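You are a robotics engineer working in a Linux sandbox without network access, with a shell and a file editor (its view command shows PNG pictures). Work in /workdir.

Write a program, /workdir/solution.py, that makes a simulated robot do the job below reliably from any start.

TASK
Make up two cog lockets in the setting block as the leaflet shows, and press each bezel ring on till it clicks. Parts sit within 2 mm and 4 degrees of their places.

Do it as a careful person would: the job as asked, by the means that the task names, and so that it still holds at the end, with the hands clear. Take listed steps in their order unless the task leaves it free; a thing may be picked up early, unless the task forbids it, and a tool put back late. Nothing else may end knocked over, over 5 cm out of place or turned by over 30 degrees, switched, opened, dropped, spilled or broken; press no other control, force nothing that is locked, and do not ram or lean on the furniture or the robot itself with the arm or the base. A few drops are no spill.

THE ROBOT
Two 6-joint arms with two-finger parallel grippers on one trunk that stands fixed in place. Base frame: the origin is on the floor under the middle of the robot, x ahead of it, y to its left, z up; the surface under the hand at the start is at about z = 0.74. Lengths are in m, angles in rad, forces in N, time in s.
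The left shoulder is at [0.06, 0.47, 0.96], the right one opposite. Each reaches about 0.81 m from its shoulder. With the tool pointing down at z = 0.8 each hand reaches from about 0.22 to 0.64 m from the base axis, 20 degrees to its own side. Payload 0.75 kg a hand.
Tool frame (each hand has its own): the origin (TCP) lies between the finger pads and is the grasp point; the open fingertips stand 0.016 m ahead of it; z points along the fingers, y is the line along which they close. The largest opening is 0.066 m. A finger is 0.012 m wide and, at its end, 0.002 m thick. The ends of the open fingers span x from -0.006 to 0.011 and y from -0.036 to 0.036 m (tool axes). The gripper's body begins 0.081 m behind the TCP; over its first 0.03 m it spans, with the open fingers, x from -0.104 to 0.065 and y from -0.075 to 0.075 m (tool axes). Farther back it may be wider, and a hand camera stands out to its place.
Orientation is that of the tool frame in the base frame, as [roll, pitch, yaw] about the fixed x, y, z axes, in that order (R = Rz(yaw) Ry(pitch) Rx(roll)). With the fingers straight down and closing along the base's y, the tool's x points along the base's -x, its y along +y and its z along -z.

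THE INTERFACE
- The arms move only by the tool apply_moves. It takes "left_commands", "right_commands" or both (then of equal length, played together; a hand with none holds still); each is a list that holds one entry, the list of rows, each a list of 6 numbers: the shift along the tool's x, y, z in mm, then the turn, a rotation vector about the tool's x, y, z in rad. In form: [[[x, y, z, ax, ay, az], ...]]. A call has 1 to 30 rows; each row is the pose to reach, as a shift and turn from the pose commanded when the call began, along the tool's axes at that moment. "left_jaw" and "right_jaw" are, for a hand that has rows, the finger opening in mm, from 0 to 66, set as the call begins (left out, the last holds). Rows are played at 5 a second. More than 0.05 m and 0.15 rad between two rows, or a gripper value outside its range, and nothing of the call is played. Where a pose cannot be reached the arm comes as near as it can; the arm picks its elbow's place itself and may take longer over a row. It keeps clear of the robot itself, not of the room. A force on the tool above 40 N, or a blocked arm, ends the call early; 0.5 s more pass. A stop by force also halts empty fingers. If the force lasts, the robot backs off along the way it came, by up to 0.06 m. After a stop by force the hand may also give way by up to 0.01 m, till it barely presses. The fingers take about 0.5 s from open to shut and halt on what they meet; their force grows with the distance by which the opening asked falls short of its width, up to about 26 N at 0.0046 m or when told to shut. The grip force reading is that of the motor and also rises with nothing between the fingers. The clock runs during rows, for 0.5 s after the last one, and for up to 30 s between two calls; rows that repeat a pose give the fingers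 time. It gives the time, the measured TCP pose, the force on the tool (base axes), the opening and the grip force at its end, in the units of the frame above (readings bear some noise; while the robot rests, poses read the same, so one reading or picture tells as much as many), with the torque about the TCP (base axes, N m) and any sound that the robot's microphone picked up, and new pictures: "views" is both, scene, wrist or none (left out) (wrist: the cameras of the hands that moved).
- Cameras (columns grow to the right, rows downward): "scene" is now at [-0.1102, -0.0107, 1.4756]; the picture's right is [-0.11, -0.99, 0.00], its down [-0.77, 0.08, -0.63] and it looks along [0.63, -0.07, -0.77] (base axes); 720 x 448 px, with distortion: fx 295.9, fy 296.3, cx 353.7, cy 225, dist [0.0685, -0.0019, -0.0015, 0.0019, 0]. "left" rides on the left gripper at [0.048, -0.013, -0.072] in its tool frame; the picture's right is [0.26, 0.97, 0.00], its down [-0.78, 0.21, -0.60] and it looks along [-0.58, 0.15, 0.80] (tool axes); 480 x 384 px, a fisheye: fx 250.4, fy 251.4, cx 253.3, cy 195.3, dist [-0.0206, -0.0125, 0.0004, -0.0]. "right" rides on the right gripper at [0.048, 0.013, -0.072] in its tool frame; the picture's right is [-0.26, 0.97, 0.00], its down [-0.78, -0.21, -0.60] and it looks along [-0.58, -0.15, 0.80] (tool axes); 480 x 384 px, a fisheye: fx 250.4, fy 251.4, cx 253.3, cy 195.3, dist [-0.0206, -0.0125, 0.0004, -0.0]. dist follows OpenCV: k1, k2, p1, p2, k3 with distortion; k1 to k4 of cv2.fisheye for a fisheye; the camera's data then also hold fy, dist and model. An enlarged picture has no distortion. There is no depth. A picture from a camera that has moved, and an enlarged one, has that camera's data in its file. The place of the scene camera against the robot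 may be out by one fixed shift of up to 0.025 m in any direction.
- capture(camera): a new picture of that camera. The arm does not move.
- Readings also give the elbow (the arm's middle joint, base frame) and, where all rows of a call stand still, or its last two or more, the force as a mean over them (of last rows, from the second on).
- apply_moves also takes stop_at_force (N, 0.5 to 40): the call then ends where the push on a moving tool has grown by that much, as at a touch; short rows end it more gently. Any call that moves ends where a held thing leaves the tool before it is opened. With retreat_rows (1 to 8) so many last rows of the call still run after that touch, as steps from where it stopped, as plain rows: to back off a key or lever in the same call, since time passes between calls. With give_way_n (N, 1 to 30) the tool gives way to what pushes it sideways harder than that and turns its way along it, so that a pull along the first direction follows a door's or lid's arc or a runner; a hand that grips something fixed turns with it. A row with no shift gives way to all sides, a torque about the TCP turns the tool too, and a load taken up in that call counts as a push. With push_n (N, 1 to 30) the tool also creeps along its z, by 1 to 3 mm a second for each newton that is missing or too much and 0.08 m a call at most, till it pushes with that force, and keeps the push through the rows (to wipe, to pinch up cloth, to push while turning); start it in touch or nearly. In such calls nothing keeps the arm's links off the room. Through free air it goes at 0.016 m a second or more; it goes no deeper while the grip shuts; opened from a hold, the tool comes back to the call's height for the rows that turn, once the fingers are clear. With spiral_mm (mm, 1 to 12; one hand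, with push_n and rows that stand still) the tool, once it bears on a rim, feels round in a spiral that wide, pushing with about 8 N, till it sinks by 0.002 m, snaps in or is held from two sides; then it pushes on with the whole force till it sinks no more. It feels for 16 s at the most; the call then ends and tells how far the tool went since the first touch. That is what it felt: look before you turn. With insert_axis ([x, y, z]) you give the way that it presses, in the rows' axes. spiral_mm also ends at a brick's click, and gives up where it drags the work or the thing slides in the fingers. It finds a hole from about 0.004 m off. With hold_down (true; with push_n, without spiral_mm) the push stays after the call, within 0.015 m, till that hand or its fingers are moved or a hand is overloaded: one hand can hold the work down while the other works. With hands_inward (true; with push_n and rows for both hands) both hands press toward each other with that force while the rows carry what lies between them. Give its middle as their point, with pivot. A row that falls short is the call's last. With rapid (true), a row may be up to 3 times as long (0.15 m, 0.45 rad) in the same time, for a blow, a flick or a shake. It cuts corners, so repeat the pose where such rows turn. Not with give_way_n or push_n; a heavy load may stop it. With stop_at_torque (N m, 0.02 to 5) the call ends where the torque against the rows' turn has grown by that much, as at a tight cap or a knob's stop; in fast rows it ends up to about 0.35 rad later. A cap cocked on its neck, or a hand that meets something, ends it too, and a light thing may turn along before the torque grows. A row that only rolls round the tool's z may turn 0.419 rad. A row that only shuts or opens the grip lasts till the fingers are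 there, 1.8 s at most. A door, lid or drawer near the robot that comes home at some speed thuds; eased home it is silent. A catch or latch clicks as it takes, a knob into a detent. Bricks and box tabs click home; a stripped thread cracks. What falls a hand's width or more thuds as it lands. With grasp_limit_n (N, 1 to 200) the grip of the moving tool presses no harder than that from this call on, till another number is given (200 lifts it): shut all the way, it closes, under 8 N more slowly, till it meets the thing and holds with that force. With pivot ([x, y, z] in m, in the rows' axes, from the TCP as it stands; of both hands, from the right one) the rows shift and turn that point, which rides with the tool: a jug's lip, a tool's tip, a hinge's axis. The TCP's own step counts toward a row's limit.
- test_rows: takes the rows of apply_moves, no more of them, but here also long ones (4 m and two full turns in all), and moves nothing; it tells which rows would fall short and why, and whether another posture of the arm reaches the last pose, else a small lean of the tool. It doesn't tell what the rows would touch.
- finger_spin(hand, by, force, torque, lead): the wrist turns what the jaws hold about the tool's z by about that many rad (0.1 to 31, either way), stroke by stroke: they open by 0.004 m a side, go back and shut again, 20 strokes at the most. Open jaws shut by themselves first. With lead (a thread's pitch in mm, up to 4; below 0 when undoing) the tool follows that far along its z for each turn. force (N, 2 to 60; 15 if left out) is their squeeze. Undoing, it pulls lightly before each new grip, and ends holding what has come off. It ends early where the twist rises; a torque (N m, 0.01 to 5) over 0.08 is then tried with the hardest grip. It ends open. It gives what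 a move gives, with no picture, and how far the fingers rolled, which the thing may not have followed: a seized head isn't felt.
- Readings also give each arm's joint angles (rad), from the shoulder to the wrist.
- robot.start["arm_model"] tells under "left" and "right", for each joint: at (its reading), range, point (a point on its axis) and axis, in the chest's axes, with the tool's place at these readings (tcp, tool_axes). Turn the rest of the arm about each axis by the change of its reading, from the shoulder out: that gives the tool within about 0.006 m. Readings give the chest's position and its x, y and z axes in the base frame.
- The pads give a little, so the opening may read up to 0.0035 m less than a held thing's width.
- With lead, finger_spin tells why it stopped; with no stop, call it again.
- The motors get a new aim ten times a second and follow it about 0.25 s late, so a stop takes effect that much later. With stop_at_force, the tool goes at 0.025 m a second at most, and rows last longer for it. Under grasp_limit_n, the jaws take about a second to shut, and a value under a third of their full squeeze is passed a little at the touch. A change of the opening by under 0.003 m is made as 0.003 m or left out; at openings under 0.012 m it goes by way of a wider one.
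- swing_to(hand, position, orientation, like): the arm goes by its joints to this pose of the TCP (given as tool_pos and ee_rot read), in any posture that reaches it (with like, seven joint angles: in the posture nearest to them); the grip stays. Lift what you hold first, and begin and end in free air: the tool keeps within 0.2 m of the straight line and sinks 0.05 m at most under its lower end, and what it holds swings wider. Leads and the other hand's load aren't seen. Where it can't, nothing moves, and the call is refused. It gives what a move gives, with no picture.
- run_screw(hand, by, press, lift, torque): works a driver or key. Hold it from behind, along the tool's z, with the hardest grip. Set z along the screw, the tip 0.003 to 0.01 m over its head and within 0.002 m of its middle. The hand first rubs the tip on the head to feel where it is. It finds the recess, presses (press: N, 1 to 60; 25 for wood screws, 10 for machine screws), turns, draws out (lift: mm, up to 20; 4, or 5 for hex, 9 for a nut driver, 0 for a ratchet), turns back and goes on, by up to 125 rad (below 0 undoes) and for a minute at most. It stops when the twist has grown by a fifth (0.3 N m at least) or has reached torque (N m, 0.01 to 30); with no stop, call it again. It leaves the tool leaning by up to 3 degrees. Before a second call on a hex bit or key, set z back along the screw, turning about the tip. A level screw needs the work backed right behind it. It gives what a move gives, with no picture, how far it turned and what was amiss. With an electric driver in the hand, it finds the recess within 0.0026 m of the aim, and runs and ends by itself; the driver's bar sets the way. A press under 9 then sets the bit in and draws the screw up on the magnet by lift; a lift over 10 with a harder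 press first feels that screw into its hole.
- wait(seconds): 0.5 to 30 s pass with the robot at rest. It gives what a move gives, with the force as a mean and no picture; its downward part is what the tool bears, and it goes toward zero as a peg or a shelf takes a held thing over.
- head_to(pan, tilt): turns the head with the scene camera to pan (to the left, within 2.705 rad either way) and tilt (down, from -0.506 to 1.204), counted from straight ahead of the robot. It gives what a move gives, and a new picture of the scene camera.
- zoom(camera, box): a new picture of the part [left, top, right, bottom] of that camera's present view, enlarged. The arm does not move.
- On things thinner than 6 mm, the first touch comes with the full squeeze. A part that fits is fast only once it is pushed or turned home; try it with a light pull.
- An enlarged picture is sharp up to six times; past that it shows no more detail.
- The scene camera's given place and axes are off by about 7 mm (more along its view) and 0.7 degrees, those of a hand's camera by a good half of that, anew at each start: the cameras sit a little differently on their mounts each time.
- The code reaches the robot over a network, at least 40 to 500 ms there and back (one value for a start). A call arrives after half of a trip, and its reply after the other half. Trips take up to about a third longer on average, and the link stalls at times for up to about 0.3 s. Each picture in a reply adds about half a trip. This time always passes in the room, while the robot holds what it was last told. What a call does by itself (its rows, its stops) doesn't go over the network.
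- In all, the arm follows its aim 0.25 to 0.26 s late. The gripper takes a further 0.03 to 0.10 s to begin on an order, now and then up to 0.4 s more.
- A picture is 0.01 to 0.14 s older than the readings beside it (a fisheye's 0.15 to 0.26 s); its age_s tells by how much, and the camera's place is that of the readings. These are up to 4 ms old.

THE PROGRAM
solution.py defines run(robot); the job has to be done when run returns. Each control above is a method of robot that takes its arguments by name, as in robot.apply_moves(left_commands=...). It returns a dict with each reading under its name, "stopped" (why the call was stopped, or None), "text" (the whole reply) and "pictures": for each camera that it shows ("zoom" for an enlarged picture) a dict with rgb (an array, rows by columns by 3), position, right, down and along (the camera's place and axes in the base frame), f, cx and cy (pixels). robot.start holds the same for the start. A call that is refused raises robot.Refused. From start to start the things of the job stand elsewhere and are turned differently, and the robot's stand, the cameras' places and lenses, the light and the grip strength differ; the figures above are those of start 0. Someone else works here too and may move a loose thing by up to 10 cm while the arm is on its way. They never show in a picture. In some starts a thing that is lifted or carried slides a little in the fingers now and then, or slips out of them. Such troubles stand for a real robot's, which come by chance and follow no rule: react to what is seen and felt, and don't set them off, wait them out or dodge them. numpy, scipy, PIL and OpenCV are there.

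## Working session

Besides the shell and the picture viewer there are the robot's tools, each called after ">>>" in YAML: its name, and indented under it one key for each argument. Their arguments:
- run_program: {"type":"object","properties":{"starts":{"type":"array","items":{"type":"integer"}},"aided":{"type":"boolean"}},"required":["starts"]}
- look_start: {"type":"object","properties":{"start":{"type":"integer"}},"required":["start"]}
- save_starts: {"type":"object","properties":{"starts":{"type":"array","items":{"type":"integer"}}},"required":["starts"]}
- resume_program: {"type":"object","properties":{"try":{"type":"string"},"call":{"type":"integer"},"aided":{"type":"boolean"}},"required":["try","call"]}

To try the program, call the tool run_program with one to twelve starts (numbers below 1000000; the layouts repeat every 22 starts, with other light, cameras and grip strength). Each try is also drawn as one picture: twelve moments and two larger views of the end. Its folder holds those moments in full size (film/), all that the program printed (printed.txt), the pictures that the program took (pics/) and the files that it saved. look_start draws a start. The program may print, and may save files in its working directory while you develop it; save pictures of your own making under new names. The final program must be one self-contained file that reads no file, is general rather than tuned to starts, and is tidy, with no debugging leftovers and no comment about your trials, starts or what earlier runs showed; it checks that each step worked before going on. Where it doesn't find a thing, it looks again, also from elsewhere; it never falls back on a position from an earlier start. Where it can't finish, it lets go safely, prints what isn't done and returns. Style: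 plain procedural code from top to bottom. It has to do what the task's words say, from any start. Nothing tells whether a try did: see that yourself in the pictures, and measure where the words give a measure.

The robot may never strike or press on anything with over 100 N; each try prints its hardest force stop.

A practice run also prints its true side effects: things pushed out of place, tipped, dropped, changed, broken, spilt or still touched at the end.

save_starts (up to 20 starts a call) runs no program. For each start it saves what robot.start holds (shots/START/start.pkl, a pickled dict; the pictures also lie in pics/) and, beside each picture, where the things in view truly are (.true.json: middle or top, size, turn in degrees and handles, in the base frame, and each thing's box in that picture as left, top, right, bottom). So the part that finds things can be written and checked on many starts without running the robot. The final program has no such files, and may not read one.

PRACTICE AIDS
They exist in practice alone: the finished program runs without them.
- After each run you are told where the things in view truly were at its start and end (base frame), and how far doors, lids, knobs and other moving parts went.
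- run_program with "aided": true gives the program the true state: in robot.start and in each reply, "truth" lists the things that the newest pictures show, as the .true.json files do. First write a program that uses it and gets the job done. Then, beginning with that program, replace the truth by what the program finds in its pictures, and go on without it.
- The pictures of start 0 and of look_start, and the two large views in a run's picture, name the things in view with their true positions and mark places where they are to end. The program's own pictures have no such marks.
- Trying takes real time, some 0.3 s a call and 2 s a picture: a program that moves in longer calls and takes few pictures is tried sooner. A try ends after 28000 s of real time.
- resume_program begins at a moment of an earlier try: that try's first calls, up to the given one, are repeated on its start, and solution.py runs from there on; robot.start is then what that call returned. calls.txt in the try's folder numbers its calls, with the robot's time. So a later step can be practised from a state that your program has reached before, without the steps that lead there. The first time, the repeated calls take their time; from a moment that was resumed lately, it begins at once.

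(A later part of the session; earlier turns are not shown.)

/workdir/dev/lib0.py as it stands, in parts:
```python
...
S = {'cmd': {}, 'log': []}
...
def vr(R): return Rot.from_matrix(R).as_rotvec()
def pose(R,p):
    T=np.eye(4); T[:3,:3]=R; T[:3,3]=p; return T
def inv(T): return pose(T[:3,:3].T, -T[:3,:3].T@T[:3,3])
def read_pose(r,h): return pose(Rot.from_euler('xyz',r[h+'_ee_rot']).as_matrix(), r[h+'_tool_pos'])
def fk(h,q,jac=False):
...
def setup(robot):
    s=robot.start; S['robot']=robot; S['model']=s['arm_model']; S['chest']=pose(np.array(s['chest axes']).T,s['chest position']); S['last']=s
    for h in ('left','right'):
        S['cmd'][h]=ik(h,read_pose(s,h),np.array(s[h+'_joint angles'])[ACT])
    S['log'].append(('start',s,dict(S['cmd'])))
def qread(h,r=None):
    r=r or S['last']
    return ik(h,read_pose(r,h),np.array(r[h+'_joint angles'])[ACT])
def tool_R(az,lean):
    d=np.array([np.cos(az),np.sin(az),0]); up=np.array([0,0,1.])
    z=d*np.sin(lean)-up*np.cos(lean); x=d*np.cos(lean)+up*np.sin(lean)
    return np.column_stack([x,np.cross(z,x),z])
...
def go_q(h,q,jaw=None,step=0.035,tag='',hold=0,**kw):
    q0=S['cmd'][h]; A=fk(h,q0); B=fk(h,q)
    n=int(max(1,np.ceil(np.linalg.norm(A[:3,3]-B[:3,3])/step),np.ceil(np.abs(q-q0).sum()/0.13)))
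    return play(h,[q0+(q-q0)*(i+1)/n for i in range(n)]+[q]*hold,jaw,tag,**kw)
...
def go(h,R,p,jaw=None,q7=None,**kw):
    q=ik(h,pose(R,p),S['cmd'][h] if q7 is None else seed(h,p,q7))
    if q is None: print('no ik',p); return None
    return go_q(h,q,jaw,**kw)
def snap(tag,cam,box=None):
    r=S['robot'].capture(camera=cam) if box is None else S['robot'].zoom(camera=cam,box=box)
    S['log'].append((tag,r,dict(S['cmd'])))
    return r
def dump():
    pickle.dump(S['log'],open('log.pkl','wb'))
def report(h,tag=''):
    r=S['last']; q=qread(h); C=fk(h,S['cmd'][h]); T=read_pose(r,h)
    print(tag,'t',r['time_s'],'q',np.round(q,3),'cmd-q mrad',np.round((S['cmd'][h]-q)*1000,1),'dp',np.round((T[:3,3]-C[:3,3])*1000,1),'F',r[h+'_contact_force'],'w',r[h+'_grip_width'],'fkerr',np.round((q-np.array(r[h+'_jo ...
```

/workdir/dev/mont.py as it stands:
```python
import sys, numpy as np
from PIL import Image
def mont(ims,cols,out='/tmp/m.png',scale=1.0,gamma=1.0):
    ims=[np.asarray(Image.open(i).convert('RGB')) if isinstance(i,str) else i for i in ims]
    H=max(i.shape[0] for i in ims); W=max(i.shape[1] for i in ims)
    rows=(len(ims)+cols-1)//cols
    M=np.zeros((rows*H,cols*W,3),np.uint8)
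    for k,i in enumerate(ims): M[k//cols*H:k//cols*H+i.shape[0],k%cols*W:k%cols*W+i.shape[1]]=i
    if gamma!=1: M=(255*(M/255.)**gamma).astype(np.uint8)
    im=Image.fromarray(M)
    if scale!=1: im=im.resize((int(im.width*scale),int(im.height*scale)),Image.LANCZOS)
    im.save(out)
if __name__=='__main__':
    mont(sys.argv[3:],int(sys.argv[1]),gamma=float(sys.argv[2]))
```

View /tmp/m.png

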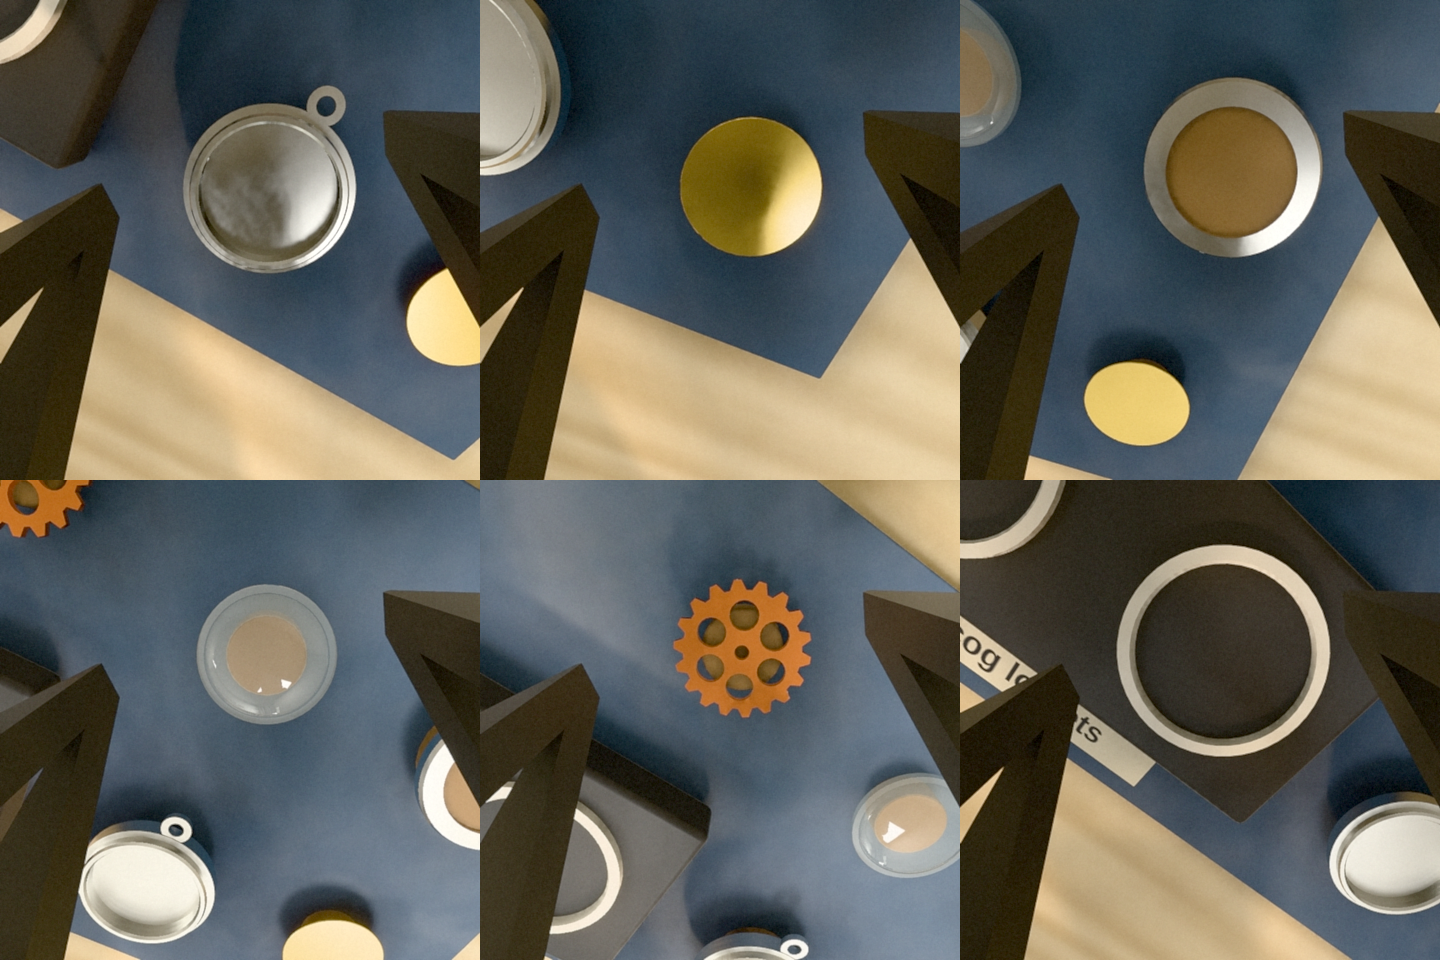

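View /workdir/runs/003_start0/pics/019_scene.png

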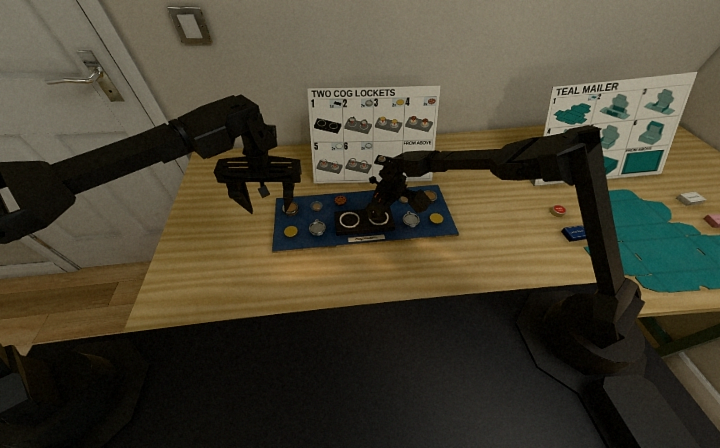

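```bash
cd /workdir/dev; cat > e2.py <<'EOF'
def azim(h,p):
    return np.arctan2(p[1]-(0.47 if h=='left' else -0.47),p[0]-0.06)
def pr(h,tag):
    r=S['last']; C=fk(h,S['cmd'][h]); T=read_pose(r,h)
    print(tag,r['time_s'],np.round((T[:3,3]-C[:3,3])*1000,1),np.round(vr(T[:3,:3]@C[:3,:3].T)*1000,0),np.round((qread(h)-S['cmd'][h])*1000,1),r[h+'_joint angles'],r[h+'_contact_force'],r[h+'_grip_width'])
def run(robot):
    np.set_printoptions(suppress=True,precision=4,linewidth=200)
    setup(robot); h='right'
    try:
        p=(0.45,-0.2,0.95)
        go(h,tool_R(azim(h,p)+0.25,0.25),p,q7=2.8)
        p=(0.482,-0.144,0.82)
        go(h,tool_R(azim(h,p)+0.25,0.25),p)
        pr(h,'arr')
        for i in range(6):
            S['last']=robot.wait(seconds=1.0); pr(h,'wait')
        for i in range(10):
            go_q(h,S['cmd'][h]); pr(h,'still1')
        for i in range(6):
            go_q(h,S['cmd'][h],hold=8); pr(h,'still9')
        for i in range(6):
            go_q('left',S['cmd']['left']); pr(h,'other'); 
        for i in range(6):
            go_q(h,S['cmd'][h],jaw=40+4*(i%2)); pr(h,'jaw')
        for i in range(6):
            go_q(h,S['cmd'][h],stop_at_force=30); pr(h,'saf')
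        for i in range(6):
            S['last']=robot.wait(seconds=3.0); pr(h,'wait3')
        for i in range(12):
            p2=np.array(p)+[0,0,0.03]
            go(h,tool_R(azim(h,p)+0.25,0.25),p2)
            go(h,tool_R(azim(h,p)+0.25,0.25),p,step=0.005); pr(h,'updown')
        snap('leaf','scene',[305,85,385,135])
        snap('leaf','scene',[365,85,445,135])
        snap('leaf','scene',[365,135,445,185])
        snap('leaf','scene',[305,135,385,185])
    finally:
        dump()
EOF
cat lib0.py e2.py > ../solution.py
```

```text
(no output)
```

>>> run_program:
  starts: [0]

```text
start 0: the program ran to its end; ended at 117 s after 77 calls; force stops 0; side effects: none; picture: runs/004_start0/film.png
truly, at the start (base frame, m): locket case middle [0.471, 0.045, 0.765], turned -90.0 degrees; finished brass disc middle [0.467, 0.125, 0.761], turned -90.0 degrees; copper cog middle [0.579, -0.035, 0.762], turned -90.0 degrees; domed lens middle [0.562, 0.045, 0.765], turned -90.0 degrees; locket case middle [0.471, -0.245, 0.765], turned -90.0 degrees; finished brass disc middle [0.467, -0.325, 0.761], turned -90.0 degrees; copper cog middle [0.579, -0.165, 0.762], turned -90.0 degrees; domed lens middle [0.562, -0.245, 0.765], turned -90.0 degrees; bezel ring middle [0.562, 0.128, 0.764], turned -90.0 degrees; bezel ring middle [0.562, -0.328, 0.764], turned -90.0 degrees; setting block middle [0.482, -0.1, 0.762], turned -90.0 degrees; blue job board middle [0.517, -0.1, 0.752], turned -90.0 degrees; locket leaflet middle [0.768, -0.165, 0.873], turned -95.0 degrees
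truly, at the end (base frame, m): locket case middle [0.471, 0.045, 0.765], turned -90.0 degrees; finished brass disc middle [0.467, 0.125, 0.761], turned -90.0 degrees; copper cog middle [0.579, -0.035, 0.762], turned -90.0 degrees; domed lens middle [0.562, 0.045, 0.765], turned -90.0 degrees; locket case middle [0.471, -0.245, 0.765], turned -90.0 degrees; finished brass disc middle [0.467, -0.325, 0.761], turned -90.0 degrees; copper cog middle [0.579, -0.165, 0.762], turned -90.0 degrees; bezel ring middle [0.562, 0.128, 0.764], turned -90.0 degrees; bezel ring middle [0.562, -0.328, 0.764], turned -90.0 degrees; setting block middle [0.482, -0.1, 0.762], turned -90.0 degrees; blue job board middle [0.517, -0.1, 0.752], turned -90.0 degrees; locket leaflet middle [0.768, -0.165, 0.873], turned -95.0 degrees
-4.] [ -0.9   8.7 -15.2   2.5  13.5   3.5] [0.632, 0.648, 0.0, 1.449, 0.096, 0.813, 2.813] [-0.9, -0.2, -0.1] 0.044
wait3 69.1 [ 1.   0.9 -0.7] [-1.  8. -4.] [ -0.7   8.7 -14.7   2.5  13.1   3.6] [0.632, 0.648, 0.0, 1.449, 0.096, 0.813, 2.813] [-0.9, -0.6, 0.4] 0.044
wait3 72.8 [ 0.9  0.9 -0.7] [-1.  8. -4.] [ -0.6   8.4 -14.2   2.4  12.9   3.7] [0.632, 0.648, 0.0, 1.449, 0.096, 0.813, 2.813] [0.1, 0.3, 1.0] 0.044
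wait3 76.4 [ 1.   1.  -0.7] [-1.  8. -4.] [ -0.6   8.8 -15.    2.4  13.2   3.8] [0.632, 0.648, 0.0, 1.449, 0.096, 0.813, 2.812] [-1.0, 0.7, 0.2] 0.044
wait3 80.1 [ 0.9  1.  -0.7] [-1.  8. -4.] [ -0.4   8.6 -14.6   2.4  13.    3.9] [0.632, 0.648, 0.0, 1.449, 0.096, 0.813, 2.812] [-1.7, 0.5, -0.2] 0.044
updown 83.0 [2.9 2.1 5.9] [ 6. -3. -6.] [ -0.7  -2.7 -16.2   1.5  12.3   6.1] [0.632, 0.635, 0.0, 1.447, 0.094, 0.813, 2.815] [1.4, 1.6, 3.3] 0.044
updown 86.0 [2.8 2.  5.2] [ 6. -3. -5.] [ -0.9  -1.9 -15.    2.1  10.4   4.4] [0.632, 0.637, 0.0, 1.447, 0.096, 0.812, 2.812] [0.9, 1.7, 3.6] 0.044
updown 89.0 [2.3 1.6 5.4] [ 6. -4. -6.] [ -0.6  -4.3 -11.3   0.8   8.7   5.6] [0.632, 0.635, 0.0, 1.45, 0.096, 0.81, 2.812] [1.7, 1.2, 3.2] 0.044
updown 91.9 [2.9 2.2 6.7] [ 6. -4. -4.] [ -0.4  -4.  -17.    0.7  14.1   4.2] [0.632, 0.635, 0.0, 1.445, 0.094, 0.817, 2.812] [1.9, 0.7, 3.2] 0.044
updown 94.9 [2.9 1.9 6.3] [ 6. -3. -7.] [ -1.   -3.8 -15.8   1.2  12.8   7. ] [0.632, 0.635, 0.0, 1.447, 0.094, 0.813, 2.817] [2.7, 1.4, 3.2] 0.044
updown 97.9 [2.8 2.4 4.9] [ 6. -3. -5.] [ -0.2  -0.7 -16.2   1.9  10.2   5.2] [0.632, 0.637, 0.0, 1.447, 0.096, 0.81, 2.812] [1.2, 1.1, 3.4] 0.044
updown 100.8 [3.4 2.4 6.4] [ 5. -5. -6.] [ -0.1  -2.1 -19.2  -1.4  14.    7.9] [0.632, 0.637, 0.0, 1.443, 0.094, 0.815, 2.813] [1.3, 1.6, 3.1] 0.044
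updown 103.8 [2.5 1.7 6.8] [ 6. -2. -6.] [ -0.8  -5.5 -14.8   1.   14.5   6.4] [0.632, 0.634, 0.0, 1.449, 0.094, 0.813, 2.815] [1.9, 2.5, 3.8] 0.044
updown 106.7 [3.  2.2 6.7] [ 5. -3. -6.] [ -0.2  -3.3 -18.4  -0.5  15.6   7.2] [0.632, 0.635, 0.0, 1.443, 0.094, 0.817, 2.813] [1.6, 1.1, 3.0] 0.044
updown 109.7 [2.5 2.  5.8] [ 6. -3. -5.] [ -0.5  -3.7 -14.1   1.9  11.1   5. ] [0.632, 0.635, 0.0, 1.449, 0.096, 0.812, 2.813] [2.0, 1.8, 3.5] 0.044
updown 112.6 [3.  2.2 6.1] [ 6. -3. -5.] [ -0.8  -2.6 -17.2   1.8  13.2   4.9] [0.632, 0.637, 0.0, 1.445, 0.094, 0.813, 2.813] [1.0, 2.0, 2.8] 0.044
updown 115.6 [2.8 2.  6.2] [ 6. -4. -6.] [ -0.4  -3.8 -15.4   0.2  12.2   6.3] [0.632, 0.635, 0.0, 1.447, 0.094, 0.813, 2.813] [1.4, 2.1, 2.9] 0.044
```

```bash
cd /workdir; d=$(ls -d runs/* | tail -1); echo $d; head -40 $d/printed.txt; python3 dev/mont.py 2 0.6 $(ls $d/pics/*_zoom.png)
```

```text
runs/004_start0
arr 8.0 [-0.5 -3.   0.7] [-8. 13. -5.] [-4.4 -0.4 -4.5 -0.2 19.8  2.7] [0.628, 0.639, 0.0, 1.459, 0.093, 0.82, 2.812] [-9.6, -5.1, 1.0] 0.0661
wait 9.7 [ 0.  -2.4  0.4] [-7. 12. -5.] [-4.2  1.8 -7.4  0.1 19.5  2.8] [0.628, 0.641, 0.0, 1.456, 0.093, 0.819, 2.812] [-8.3, -5.6, 1.9] 0.0661
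wait 11.3 [ 0.2 -2.1  0.5] [-7. 12. -5.] [-3.9  2.7 -9.4 -0.  20.5  3.3] [0.628, 0.641, 0.0, 1.454, 0.094, 0.819, 2.812] [-7.4, -5.7, 1.6] 0.0661
wait 13.0 [ 0.5 -1.8  0.7] [-5. 11. -5.] [-4.   2.6 -9.7  0.8 19.   2.6] [0.628, 0.641, 0.0, 1.454, 0.094, 0.819, 2.812] [-7.6, -5.6, 1.6] 0.0661
wait 14.7 [ 0.6 -1.6  0.8] [-5. 11. -4.] [ -3.9   3.1 -10.9   1.   19.9   1.7] [0.63, 0.642, 0.0, 1.452, 0.094, 0.819, 2.812] [-7.3, -4.4, 1.6] 0.0661
wait 16.3 [ 0.8 -1.4  0.8] [-6. 10. -5.] [ -3.    3.6 -11.9  -1.9  19.6   4.6] [0.63, 0.642, 0.0, 1.452, 0.094, 0.819, 2.812] [-5.9, -4.1, 2.1] 0.0661
wait 18.0 [ 0.9 -1.3  0.7] [-5.  8. -5.] [ -3.1   3.2 -10.5  -0.8  16.7   3.6] [0.63, 0.642, 0.0, 1.45, 0.094, 0.819, 2.812] [-5.9, -3.4, 2.0] 0.0661
still1 18.8 [ 0.9 -1.2  0.7] [-5.  8. -5.] [ -3.    3.4 -10.8  -0.9  16.8   3.8] [0.63, 0.642, 0.0, 1.45, 0.094, 0.819, 2.812] [-5.5, -4.0, 1.5] 0.0661
still1 19.7 [ 0.9 -1.1  0.7] [-5.  8. -5.] [ -2.8   3.6 -11.1  -1.   16.9   4. ] [0.63, 0.642, 0.0, 1.45, 0.094, 0.819, 2.812] [-3.9, -2.8, 1.2] 0.0661
still1 20.6 [ 1.  -1.   0.7] [-5.  8. -5.] [ -2.8   4.  -11.9  -1.   17.3   4.1] [0.63, 0.642, 0.0, 1.45, 0.094, 0.819, 2.812] [-5.3, -2.9, 1.5] 0.0661
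still1 21.4 [ 1.  -0.9  0.7] [-5.  8. -5.] [ -2.6   4.2 -12.2  -1.1  17.4   4.4] [0.63, 0.642, 0.0, 1.45, 0.094, 0.819, 2.812] [-4.7, -3.2, 1.7] 0.0661
still1 22.3 [ 1.1 -0.8  0.7] [-5.  8. -5.] [ -2.6   4.6 -13.   -1.1  17.8   4.5] [0.63, 0.644, 0.0, 1.45, 0.094, 0.819, 2.812] [-3.8, -3.3, 1.3] 0.0661
still1 23.2 [ 1.1 -0.8  0.7] [-5.  8. -5.] [ -2.6   4.6 -13.   -1.1  17.8   4.5] [0.63, 0.644, 0.0, 1.449, 0.094, 0.819, 2.812] [-5.2, -2.8, 0.8] 0.0661
still1 24.1 [ 0.9 -0.6  0.7] [-5.  8. -5.] [ -2.    4.5 -12.8  -1.3  17.6   5.1] [0.63, 0.644, 0.0, 1.449, 0.094, 0.819, 2.812] [-4.1, -2.2, 1.7] 0.0661
still1 24.9 [ 0.9 -0.5  0.7] [-5.  8. -5.] [ -1.8   4.6 -13.1  -1.3  17.8   5.3] [0.63, 0.644, 0.0, 1.449, 0.094, 0.819, 2.812] [-4.0, -3.2, 1.8] 0.0661
still1 25.8 [ 1.  -0.5  0.7] [-5.  8. -5.] [ -1.9   4.9 -13.6  -1.3  18.    5.2] [0.63, 0.644, 0.0, 1.449, 0.094, 0.819, 2.812] [-3.5, -2.7, 1.6] 0.0661
still1 26.7 [ 1.  -0.4  0.6] [-5.  8. -3.] [ -2.    5.3 -14.   -0.7  18.2   2.8] [0.63, 0.644, 0.0, 1.449, 0.094, 0.819, 2.812] [-4.0, -1.9, 1.4] 0.0661
still9 29.2 [ 1.  -0.2  0.6] [-4.  8. -3.] [ -1.7   5.2 -13.6  -0.3  16.9   2.7] [0.63, 0.644, 0.0, 1.449, 0.094, 0.819, 2.812] [-3.8, -1.5, 1.4] 0.0661
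still9 31.7 [ 1.  -0.1  0.6] [-4.  8. -3.] [ -1.6   5.4 -13.9  -0.4  17.    3. ] [0.63, 0.644, 0.0, 1.449, 0.094, 0.819, 2.81] [-3.0, -1.3, 1.1] 0.0661
still9 34.2 [1.2 0.  0.7] [-4.  8. -3.] [ -1.7   5.9 -15.2  -0.4  17.9   3. ] [0.63, 0.644, 0.0, 1.447, 0.094, 0.819, 2.81] [-3.2, -2.1, 1.3] 0.0661
still9 36.7 [1.3 0.1 0.6] [-4.  8. -3.] [ -1.6   6.4 -15.9  -0.4  18.    3. ] [0.632, 0.646, 0.0, 1.447, 0.094, 0.819, 2.81] [-2.5, -1.7, 0.6] 0.0661
still9 39.1 [1.3 0.2 0.5] [-4.  8. -3.] [ -1.4   6.8 -16.2  -0.5  17.9   3.2] [0.632, 0.646, 0.0, 1.447, 0.094, 0.819, 2.81] [-2.4, -1.9, 1.0] 0.0661
still9 41.6 [1.2 0.3 0.5] [-4.  8. -3.] [ -1.2   6.7 -16.1  -0.6  17.8   3.6] [0.632, 0.646, 0.0, 1.447, 0.094, 0.819, 2.81] [-2.0, -1.1, 1.2] 0.0661
other 42.5 [1.2 0.3 0.4] [-4.  8. -3.] [ -1.2   6.9 -16.   -0.5  17.6   3.5] [0.632, 0.646, 0.0, 1.447, 0.094, 0.819, 2.81] [-1.8, -1.4, 1.5] 0.0661
other 43.4 [1.2 0.4 0.4] [-4.  8. -3.] [ -1.    7.1 -16.3  -0.6  17.7   3.7] [0.632, 0.646, 0.0, 1.447, 0.094, 0.819, 2.81] [-1.3, -1.6, 0.9] 0.0661
other 44.3 [1.2 0.4 0.4] [-4.  8. -3.] [ -1.    7.1 -16.3  -0.6  17.7   3.7] [0.632, 0.646, 0.0, 1.447, 0.094, 0.819, 2.81] [-1.1, -0.7, 1.1] 0.0661
other 45.1 [1.2 0.4 0.4] [-4.  8. -1.] [ -1.2   7.2 -16.5   0.1  18.    1.2] [0.632, 0.646, 0.0, 1.447, 0.094, 0.819, 2.81] [-0.7, -1.5, 1.1] 0.0661
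other 46.0 [1.2 0.4 0.3] [-4.  8. -1.] [ -1.2   7.3 -16.4   0.1  17.7   1.1] [0.632, 0.646, 0.0, 1.447, 0.094, 0.819, 2.81] [-2.2, -1.2, 1.5] 0.0661
other 46.9 [1.2 0.5 0.3] [-4.  8. -1.] [ -1.    7.5 -16.7   0.   17.9   1.4] [0.632, 0.646, 0.0, 1.447, 0.094, 0.819, 2.81] [-1.5, -0.8, -0.3] 0.0661
jaw 47.9 [3.  0.6 0.7] [-2. -3.  1.] [ -1.4   6.5 -15.   -4.3   7.5  -0.1] [0.632, 0.646, 0.0, 1.447, 0.089, 0.81, 2.81] [3.0, 2.0, 0.9] 0.04
jaw 49.0 [1.7 1.1 0.6] [-1.  5. -3.] [ -0.9   7.3 -16.7   1.1  14.1   2.7] [0.632, 0.646, 0.0, 1.447, 0.096, 0.813, 2.81] [-1.7, -0.1, 1.0] 0.044
jaw 49.9 [2.1 1.4 0.6] [ 1.  3. -3.] [ -1.2   7.3 -16.3   2.6  10.8   1.3] [0.632, 0.646, 0.0, 1.447, 0.096, 0.81, 2.81] [2.0, 2.3, 0.3] 0.04
jaw 51.0 [2.3 1.8 0.4] [ 3. -1. -3.] [ -0.4   6.7 -13.5   1.7   4.2   2.5] [0.632, 0.646, 0.0, 1.447, 0.096, 0.806, 2.81] [3.8, 2.8, -0.1] 0.044
jaw 52.0 [3.1 0.6 0.2] [-2. -3. -3.] [ -1.2   7.5 -14.8  -5.6   6.1   4.9] [0.632, 0.646, 0.0, 1.449, 0.089, 0.806, 2.813] [2.4, 0.3, 0.6] 0.04
jaw 52.9 [ 1.4  0.9 -0.2] [-1.  5. -5.] [ -0.6   7.5 -14.    0.7  11.1   4.9] [0.632, 0.646, 0.0, 1.449, 0.094, 0.813, 2.813] [-0.4, 0.9, 0.7] 0.044
saf 53.8 [ 1.4  0.9 -0.3] [-1.  5. -5.] [ -0.6   7.7 -14.    0.7  10.8   4.9] [0.632, 0.646, 0.0, 1.449, 0.094, 0.813, 2.813] [0.5, -0.5, 0.8] 0.044
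saf 54.6 [ 1.4  0.9 -0.3] [-1.  5. -5.] [ -0.6   7.7 -14.    0.7  10.8   4.9] [0.632, 0.646, 0.0, 1.449, 0.094, 0.813, 2.813] [-0.8, -0.3, -0.1] 0.044
saf 55.5 [ 1.4  0.9 -0.3] [-1.  5. -5.] [ -0.6   7.7 -14.    0.7  10.8   4.9] [0.632, 0.646, 0.0, 1.449, 0.094, 0.813, 2.813] [0.3, -0.6, -0.3] 0.044
saf 56.4 [ 1.3  0.9 -0.4] [-3.  6. -5.] [ -0.3   8.5 -15.6  -0.4  13.5   6. ] [0.632, 0.646, 0.0, 1.449, 0.094, 0.813, 2.813] [0.4, -0.7, -0.8] 0.044
saf 57.2 [ 1.3  0.9 -0.4] [-3.  6. -5.] [ -0.3   8.5 -15.6  -0.4  13.5   6. ] [0.632, 0.646, 0.0, 1.449, 0.094, 0.813, 2.813] [0.2, -0.4, -0.4] 0.044
```

View /tmp/m.png

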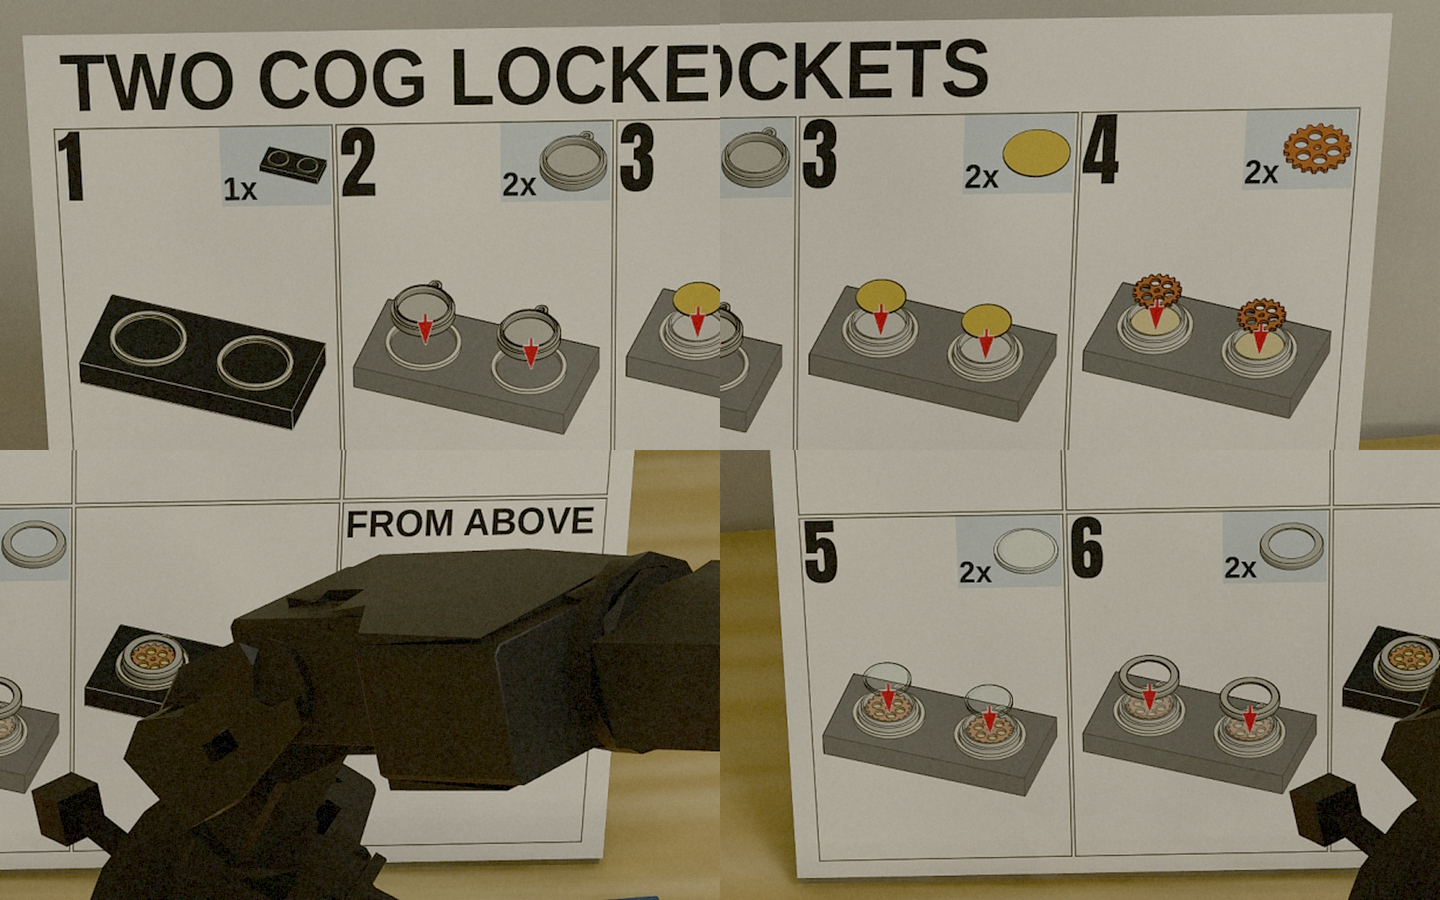

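```bash
cd /workdir/dev; cat >> lib0.py <<'EOF'
def azim(h,p):
    return np.arctan2(p[1]-(0.47 if h=='left' else -0.47),p[0]-0.06)
def cam_pose(p): return pose(np.column_stack([p['right'],p['down'],p['along']]),p['position'])
def proj(p,Xc):
    Xc=np.atleast_2d(Xc)
    if p.get('model')=='fisheye':
        r=np.hypot(Xc[:,0],Xc[:,1])+1e-12; t=np.arctan2(r,Xc[:,2]); k=p['dist']
        d=t*(1+k[0]*t**2+k[1]*t**4+k[2]*t**6+k[3]*t**8)/r
        return np.column_stack([p['f']*Xc[:,0]*d+p['cx'],p['fy']*Xc[:,1]*d+p['cy']])
    x=Xc[:,0]/Xc[:,2]; y=Xc[:,1]/Xc[:,2]
    if p.get('model')=='radial':
        k=p['dist']; r2=x*x+y*y; s=1+k[0]*r2+k[1]*r2**2+k[4]*r2**3
        x,y=x*s+2*k[2]*x*y+k[3]*(r2+2*x*x),y*s+k[2]*(r2+2*y*y)+2*k[3]*x*y
    return np.column_stack([p['f']*x+p['cx'],p.get('fy',p['f'])*y+p['cy']])
def app(T,X): return np.asarray(X)@T[:3,:3].T+T[:3,3]
EOF
cat > e3.py <<'EOF'
def zoom_at(h,name,P,half):
    pic=snap(name,h)['pictures'][h]
    uv=proj(pic,app(inv(cam_pose(pic)),P))[0]
    for hf in half:
        u=int(np.clip(uv[0],hf,480-hf)); v=int(np.clip(uv[1],hf*0.8,384-hf*0.8))
        snap(name,h,[u-hf,v-int(hf*0.8),u+hf,v+int(hf*0.8)])
def run(robot):
    np.set_printoptions(suppress=True,precision=4,linewidth=200)
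    setup(robot); h='right'
    parts=[('case',(0.467,-0.245,0.765)),('disc',(0.467,-0.325,0.761)),('bezel',(0.562,-0.328,0.764)),('lens',(0.562,-0.245,0.765)),('cog',(0.579,-0.165,0.762)),('pocket',(0.482,-0.144,0.772))]
    try:
        for name,P in parts:
            P=np.array(P); az=azim(h,P); d=np.array([np.cos(az),np.sin(az),0])
            R=tool_R(az,0.55)@np.diag([-1,-1,1.])
            p=P-0.035*d; p[2]=0.80 if name!='pocket' else 0.81
            if name in('cog',): p[2]=0.81
            go(h,R,p+[0,0,0.04]); go(h,R,p,hold=3); report(h,name)
            zoom_at(h,name,P,[75])
        p=(0.45,-0.2,0.95)
        go(h,R,p)
        go(h,tool_R(azim(h,p)+0.25,0.25),p,q7=2.8)
        for name,P in parts:
            P=np.array(P); az=azim(h,P)
            R=tool_R(az+0.25,0.5)
            p=P+[0,0,0.03]
            go(h,R,p+[0,0,0.04]); go(h,R,p,hold=3); report(h,name)
            zoom_at(h,name,P,[90])
        p=(0.35,-0.3,0.95)
        go(h,R,p)
        snap('leaf','scene',[365,135,445,185])
    finally:
        dump()
EOF
cat lib0.py e3.py > ../solution.py
```

```text
(no output)
```

>>> run_program:
  starts: [3]

```text
start 3: the program ran to its end; ended at 80 s after 56 calls; force stops 0; side effects: none; picture: runs/005_start3/film.png
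truly, at the start (base frame, m): locket case middle [0.471, 0.045, 0.765], turned -90.0 degrees; finished brass disc middle [0.467, 0.125, 0.761], turned -90.0 degrees; copper cog middle [0.579, -0.035, 0.762], turned -90.0 degrees; domed lens middle [0.562, 0.045, 0.765], turned -90.0 degrees; locket case middle [0.471, -0.245, 0.765], turned -90.0 degrees; finished brass disc middle [0.467, -0.325, 0.761], turned -90.0 degrees; copper cog middle [0.579, -0.165, 0.762], turned -90.0 degrees; domed lens middle [0.562, -0.245, 0.765], turned -90.0 degrees; bezel ring middle [0.562, 0.128, 0.764], turned -90.0 degrees; bezel ring middle [0.562, -0.328, 0.764], turned -90.0 degrees; setting block middle [0.482, -0.1, 0.762], turned -90.0 degrees; blue job board middle [0.517, -0.1, 0.752], turned -90.0 degrees
truly, at the end (base frame, m): locket case middle [0.471, 0.045, 0.765], turned -90.0 degrees; finished brass disc middle [0.467, 0.125, 0.761], turned -90.0 degrees; copper cog middle [0.579, -0.035, 0.762], turned -90.0 degrees; domed lens middle [0.562, 0.045, 0.765], turned -90.0 degrees; locket case middle [0.471, -0.245, 0.765], turned -90.0 degrees; finished brass disc middle [0.467, -0.325, 0.761], turned -90.0 degrees; copper cog middle [0.579, -0.165, 0.762], turned -90.0 degrees; domed lens middle [0.562, -0.245, 0.765], turned -90.0 degrees; bezel ring middle [0.562, 0.128, 0.764], turned -90.0 degrees; bezel ring middle [0.562, -0.328, 0.764], turned -90.0 degrees; setting block middle [0.482, -0.1, 0.762], turned -90.0 degrees; blue job board middle [0.517, -0.1, 0.752], turned -90.0 degrees
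truly, parts that move: teal mailer left inner wall turns from 90 (shut) to 0 (open) degrees: -0 at the start, -0 to -0 on the way, -0 at the end
case t 8.1 q [ 0.512  0.351  2.194  0.049  0.037 -0.044] cmd-q mrad [ -6.8   4.4   7.8 -46.7  -2.2  40.5] dp [1.5 4.6 3.8] F [2.2, 1.6, 3.9] w 0.0661 fkerr [ 0.6 -0.2  0.4 -8.6 -0.9  7.9]
disc t 12.5 q [ 0.345  0.281  2.319  0.104 -0.015 -0.097] cmd-q mrad [  -3.3    9.8    9.8 -109.6  -12.5  101.1] dp [3.1 2.1 5.1] F [1.2, 0.9, 3.8] w 0.0661 fkerr [ -0.8  -0.1   1.   52.5   1.3 -51.9]
bezel t 17.1 q [ 0.28   0.469  1.96   0.063  0.161 -0.058] cmd-q mrad [ -4.8   3.3  11.9 -62.3 -12.4  55.7] dp [1.9 5.  3.9] F [1.4, 1.7, 3.4] w 0.0661 fkerr [ 1.1  0.7 -0.4 -6.8  0.2  7.5]
lens t 21.3 q [0.421 0.532 1.84  0.005 0.22  0.005] cmd-q mrad [ 0.2  2.8  7.4 -4.6 -9.1 -6.3] dp [1.5 0.8 2.8] F [-2.2, 0.0, 3.0] w 0.0661 fkerr [-0.  -0.3  0.   3.1  1.6 -2.1]
cog t 25.6 q [ 0.525  0.634  1.589  0.007  0.368 -0.006] cmd-q mrad [  5.7   4.2   9.4  -7.1 -11.6   4.9] dp [ 3.1 -1.4  4.4] F [0.8, -0.7, 3.1] w 0.0661 fkerr [ 0.4 -1.2  1.7  0.3 -2.2 -1. ]
pocket t 29.9 q [ 0.654  0.467  1.912 -0.005  0.203  0.008] cmd-q mrad [ 3.3  5.   8.2  4.9 -3.2 -8.9] dp [3.8 0.6 4.7] F [2.0, 1.0, 3.1] w 0.0661 fkerr [ 0.3 -0.5  1.  -1.6  0.8  0.8]
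case t 47.6 q [0.447 0.446 1.996 0.642 0.261 2.242] cmd-q mrad [ -5.2   6.1  15.4   8.7 -14.2 -14.4] dp [2.7 5.4 6.2] F [0.8, 1.5, 2.7] w 0.0661 fkerr [-0.4 -1.   1.   3.  -0.8 -1.7]
disc t 53.0 q [0.278 0.394 2.137 0.931 0.194 1.949] cmd-q mrad [ -5.8   2.    9.1 -26.8  -0.8  14.1] dp [3.5 4.4 3.7] F [2.4, 0.6, 2.6] w 0.0661 fkerr [ 0.3  0.7  1.1  5.8 -1.  -5.7]
bezel t 59.7 q [0.225 0.58  1.751 0.451 0.356 2.452] cmd-q mrad [ -4.4  -0.   10.8 -14.8  -7.1   7. ] dp [2.2 4.4 3.1] F [-0.1, 1.2, 3.5] w 0.0661 fkerr [-0.2  1.1  0.1  0.7 -0.1 -0.4]
lens t 64.5 q [0.366 0.645 1.615 0.371 0.415 2.54 ] cmd-q mrad [ 3.8  1.5  8.9 -7.5 -2.  -1.1] dp [ 3.7 -0.1  3.7] F [2.3, 0.9, 3.4] w 0.0661 fkerr [ 0.7 -0.7  2.3 -1.1 -3.8  1.3]
cog t 69.3 q [0.477 0.799 1.327 0.279 0.554 2.642] cmd-q mrad [  7.5  -4.   11.9  -3.5 -11.9  -0.7] dp [ 3.  -2.5  0.8] F [-3.6, -1.8, 3.7] w 0.0661 fkerr [ 1.3  0.4  1.1 -1.9 -1.3  1. ]
pocket t 74.3 q [0.599 0.585 1.697 0.381 0.401 2.515] cmd-q mrad [  5.2   4.7   9.4   5.4 -10.2  -3.1] dp [ 3.5 -0.6  4.6] F [0.5, -2.0, 3.0] w 0.0661 fkerr [-0.2 -0.9  0.7  1.4  0.8  0.5]
```

```bash
cd /workdir; d=$(ls -d runs/* | tail -1); echo $d; python3 dev/mont.py 3 0.7 $(ls $d/pics/*_zoom.png)
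```

```text
runs/005_start3
```

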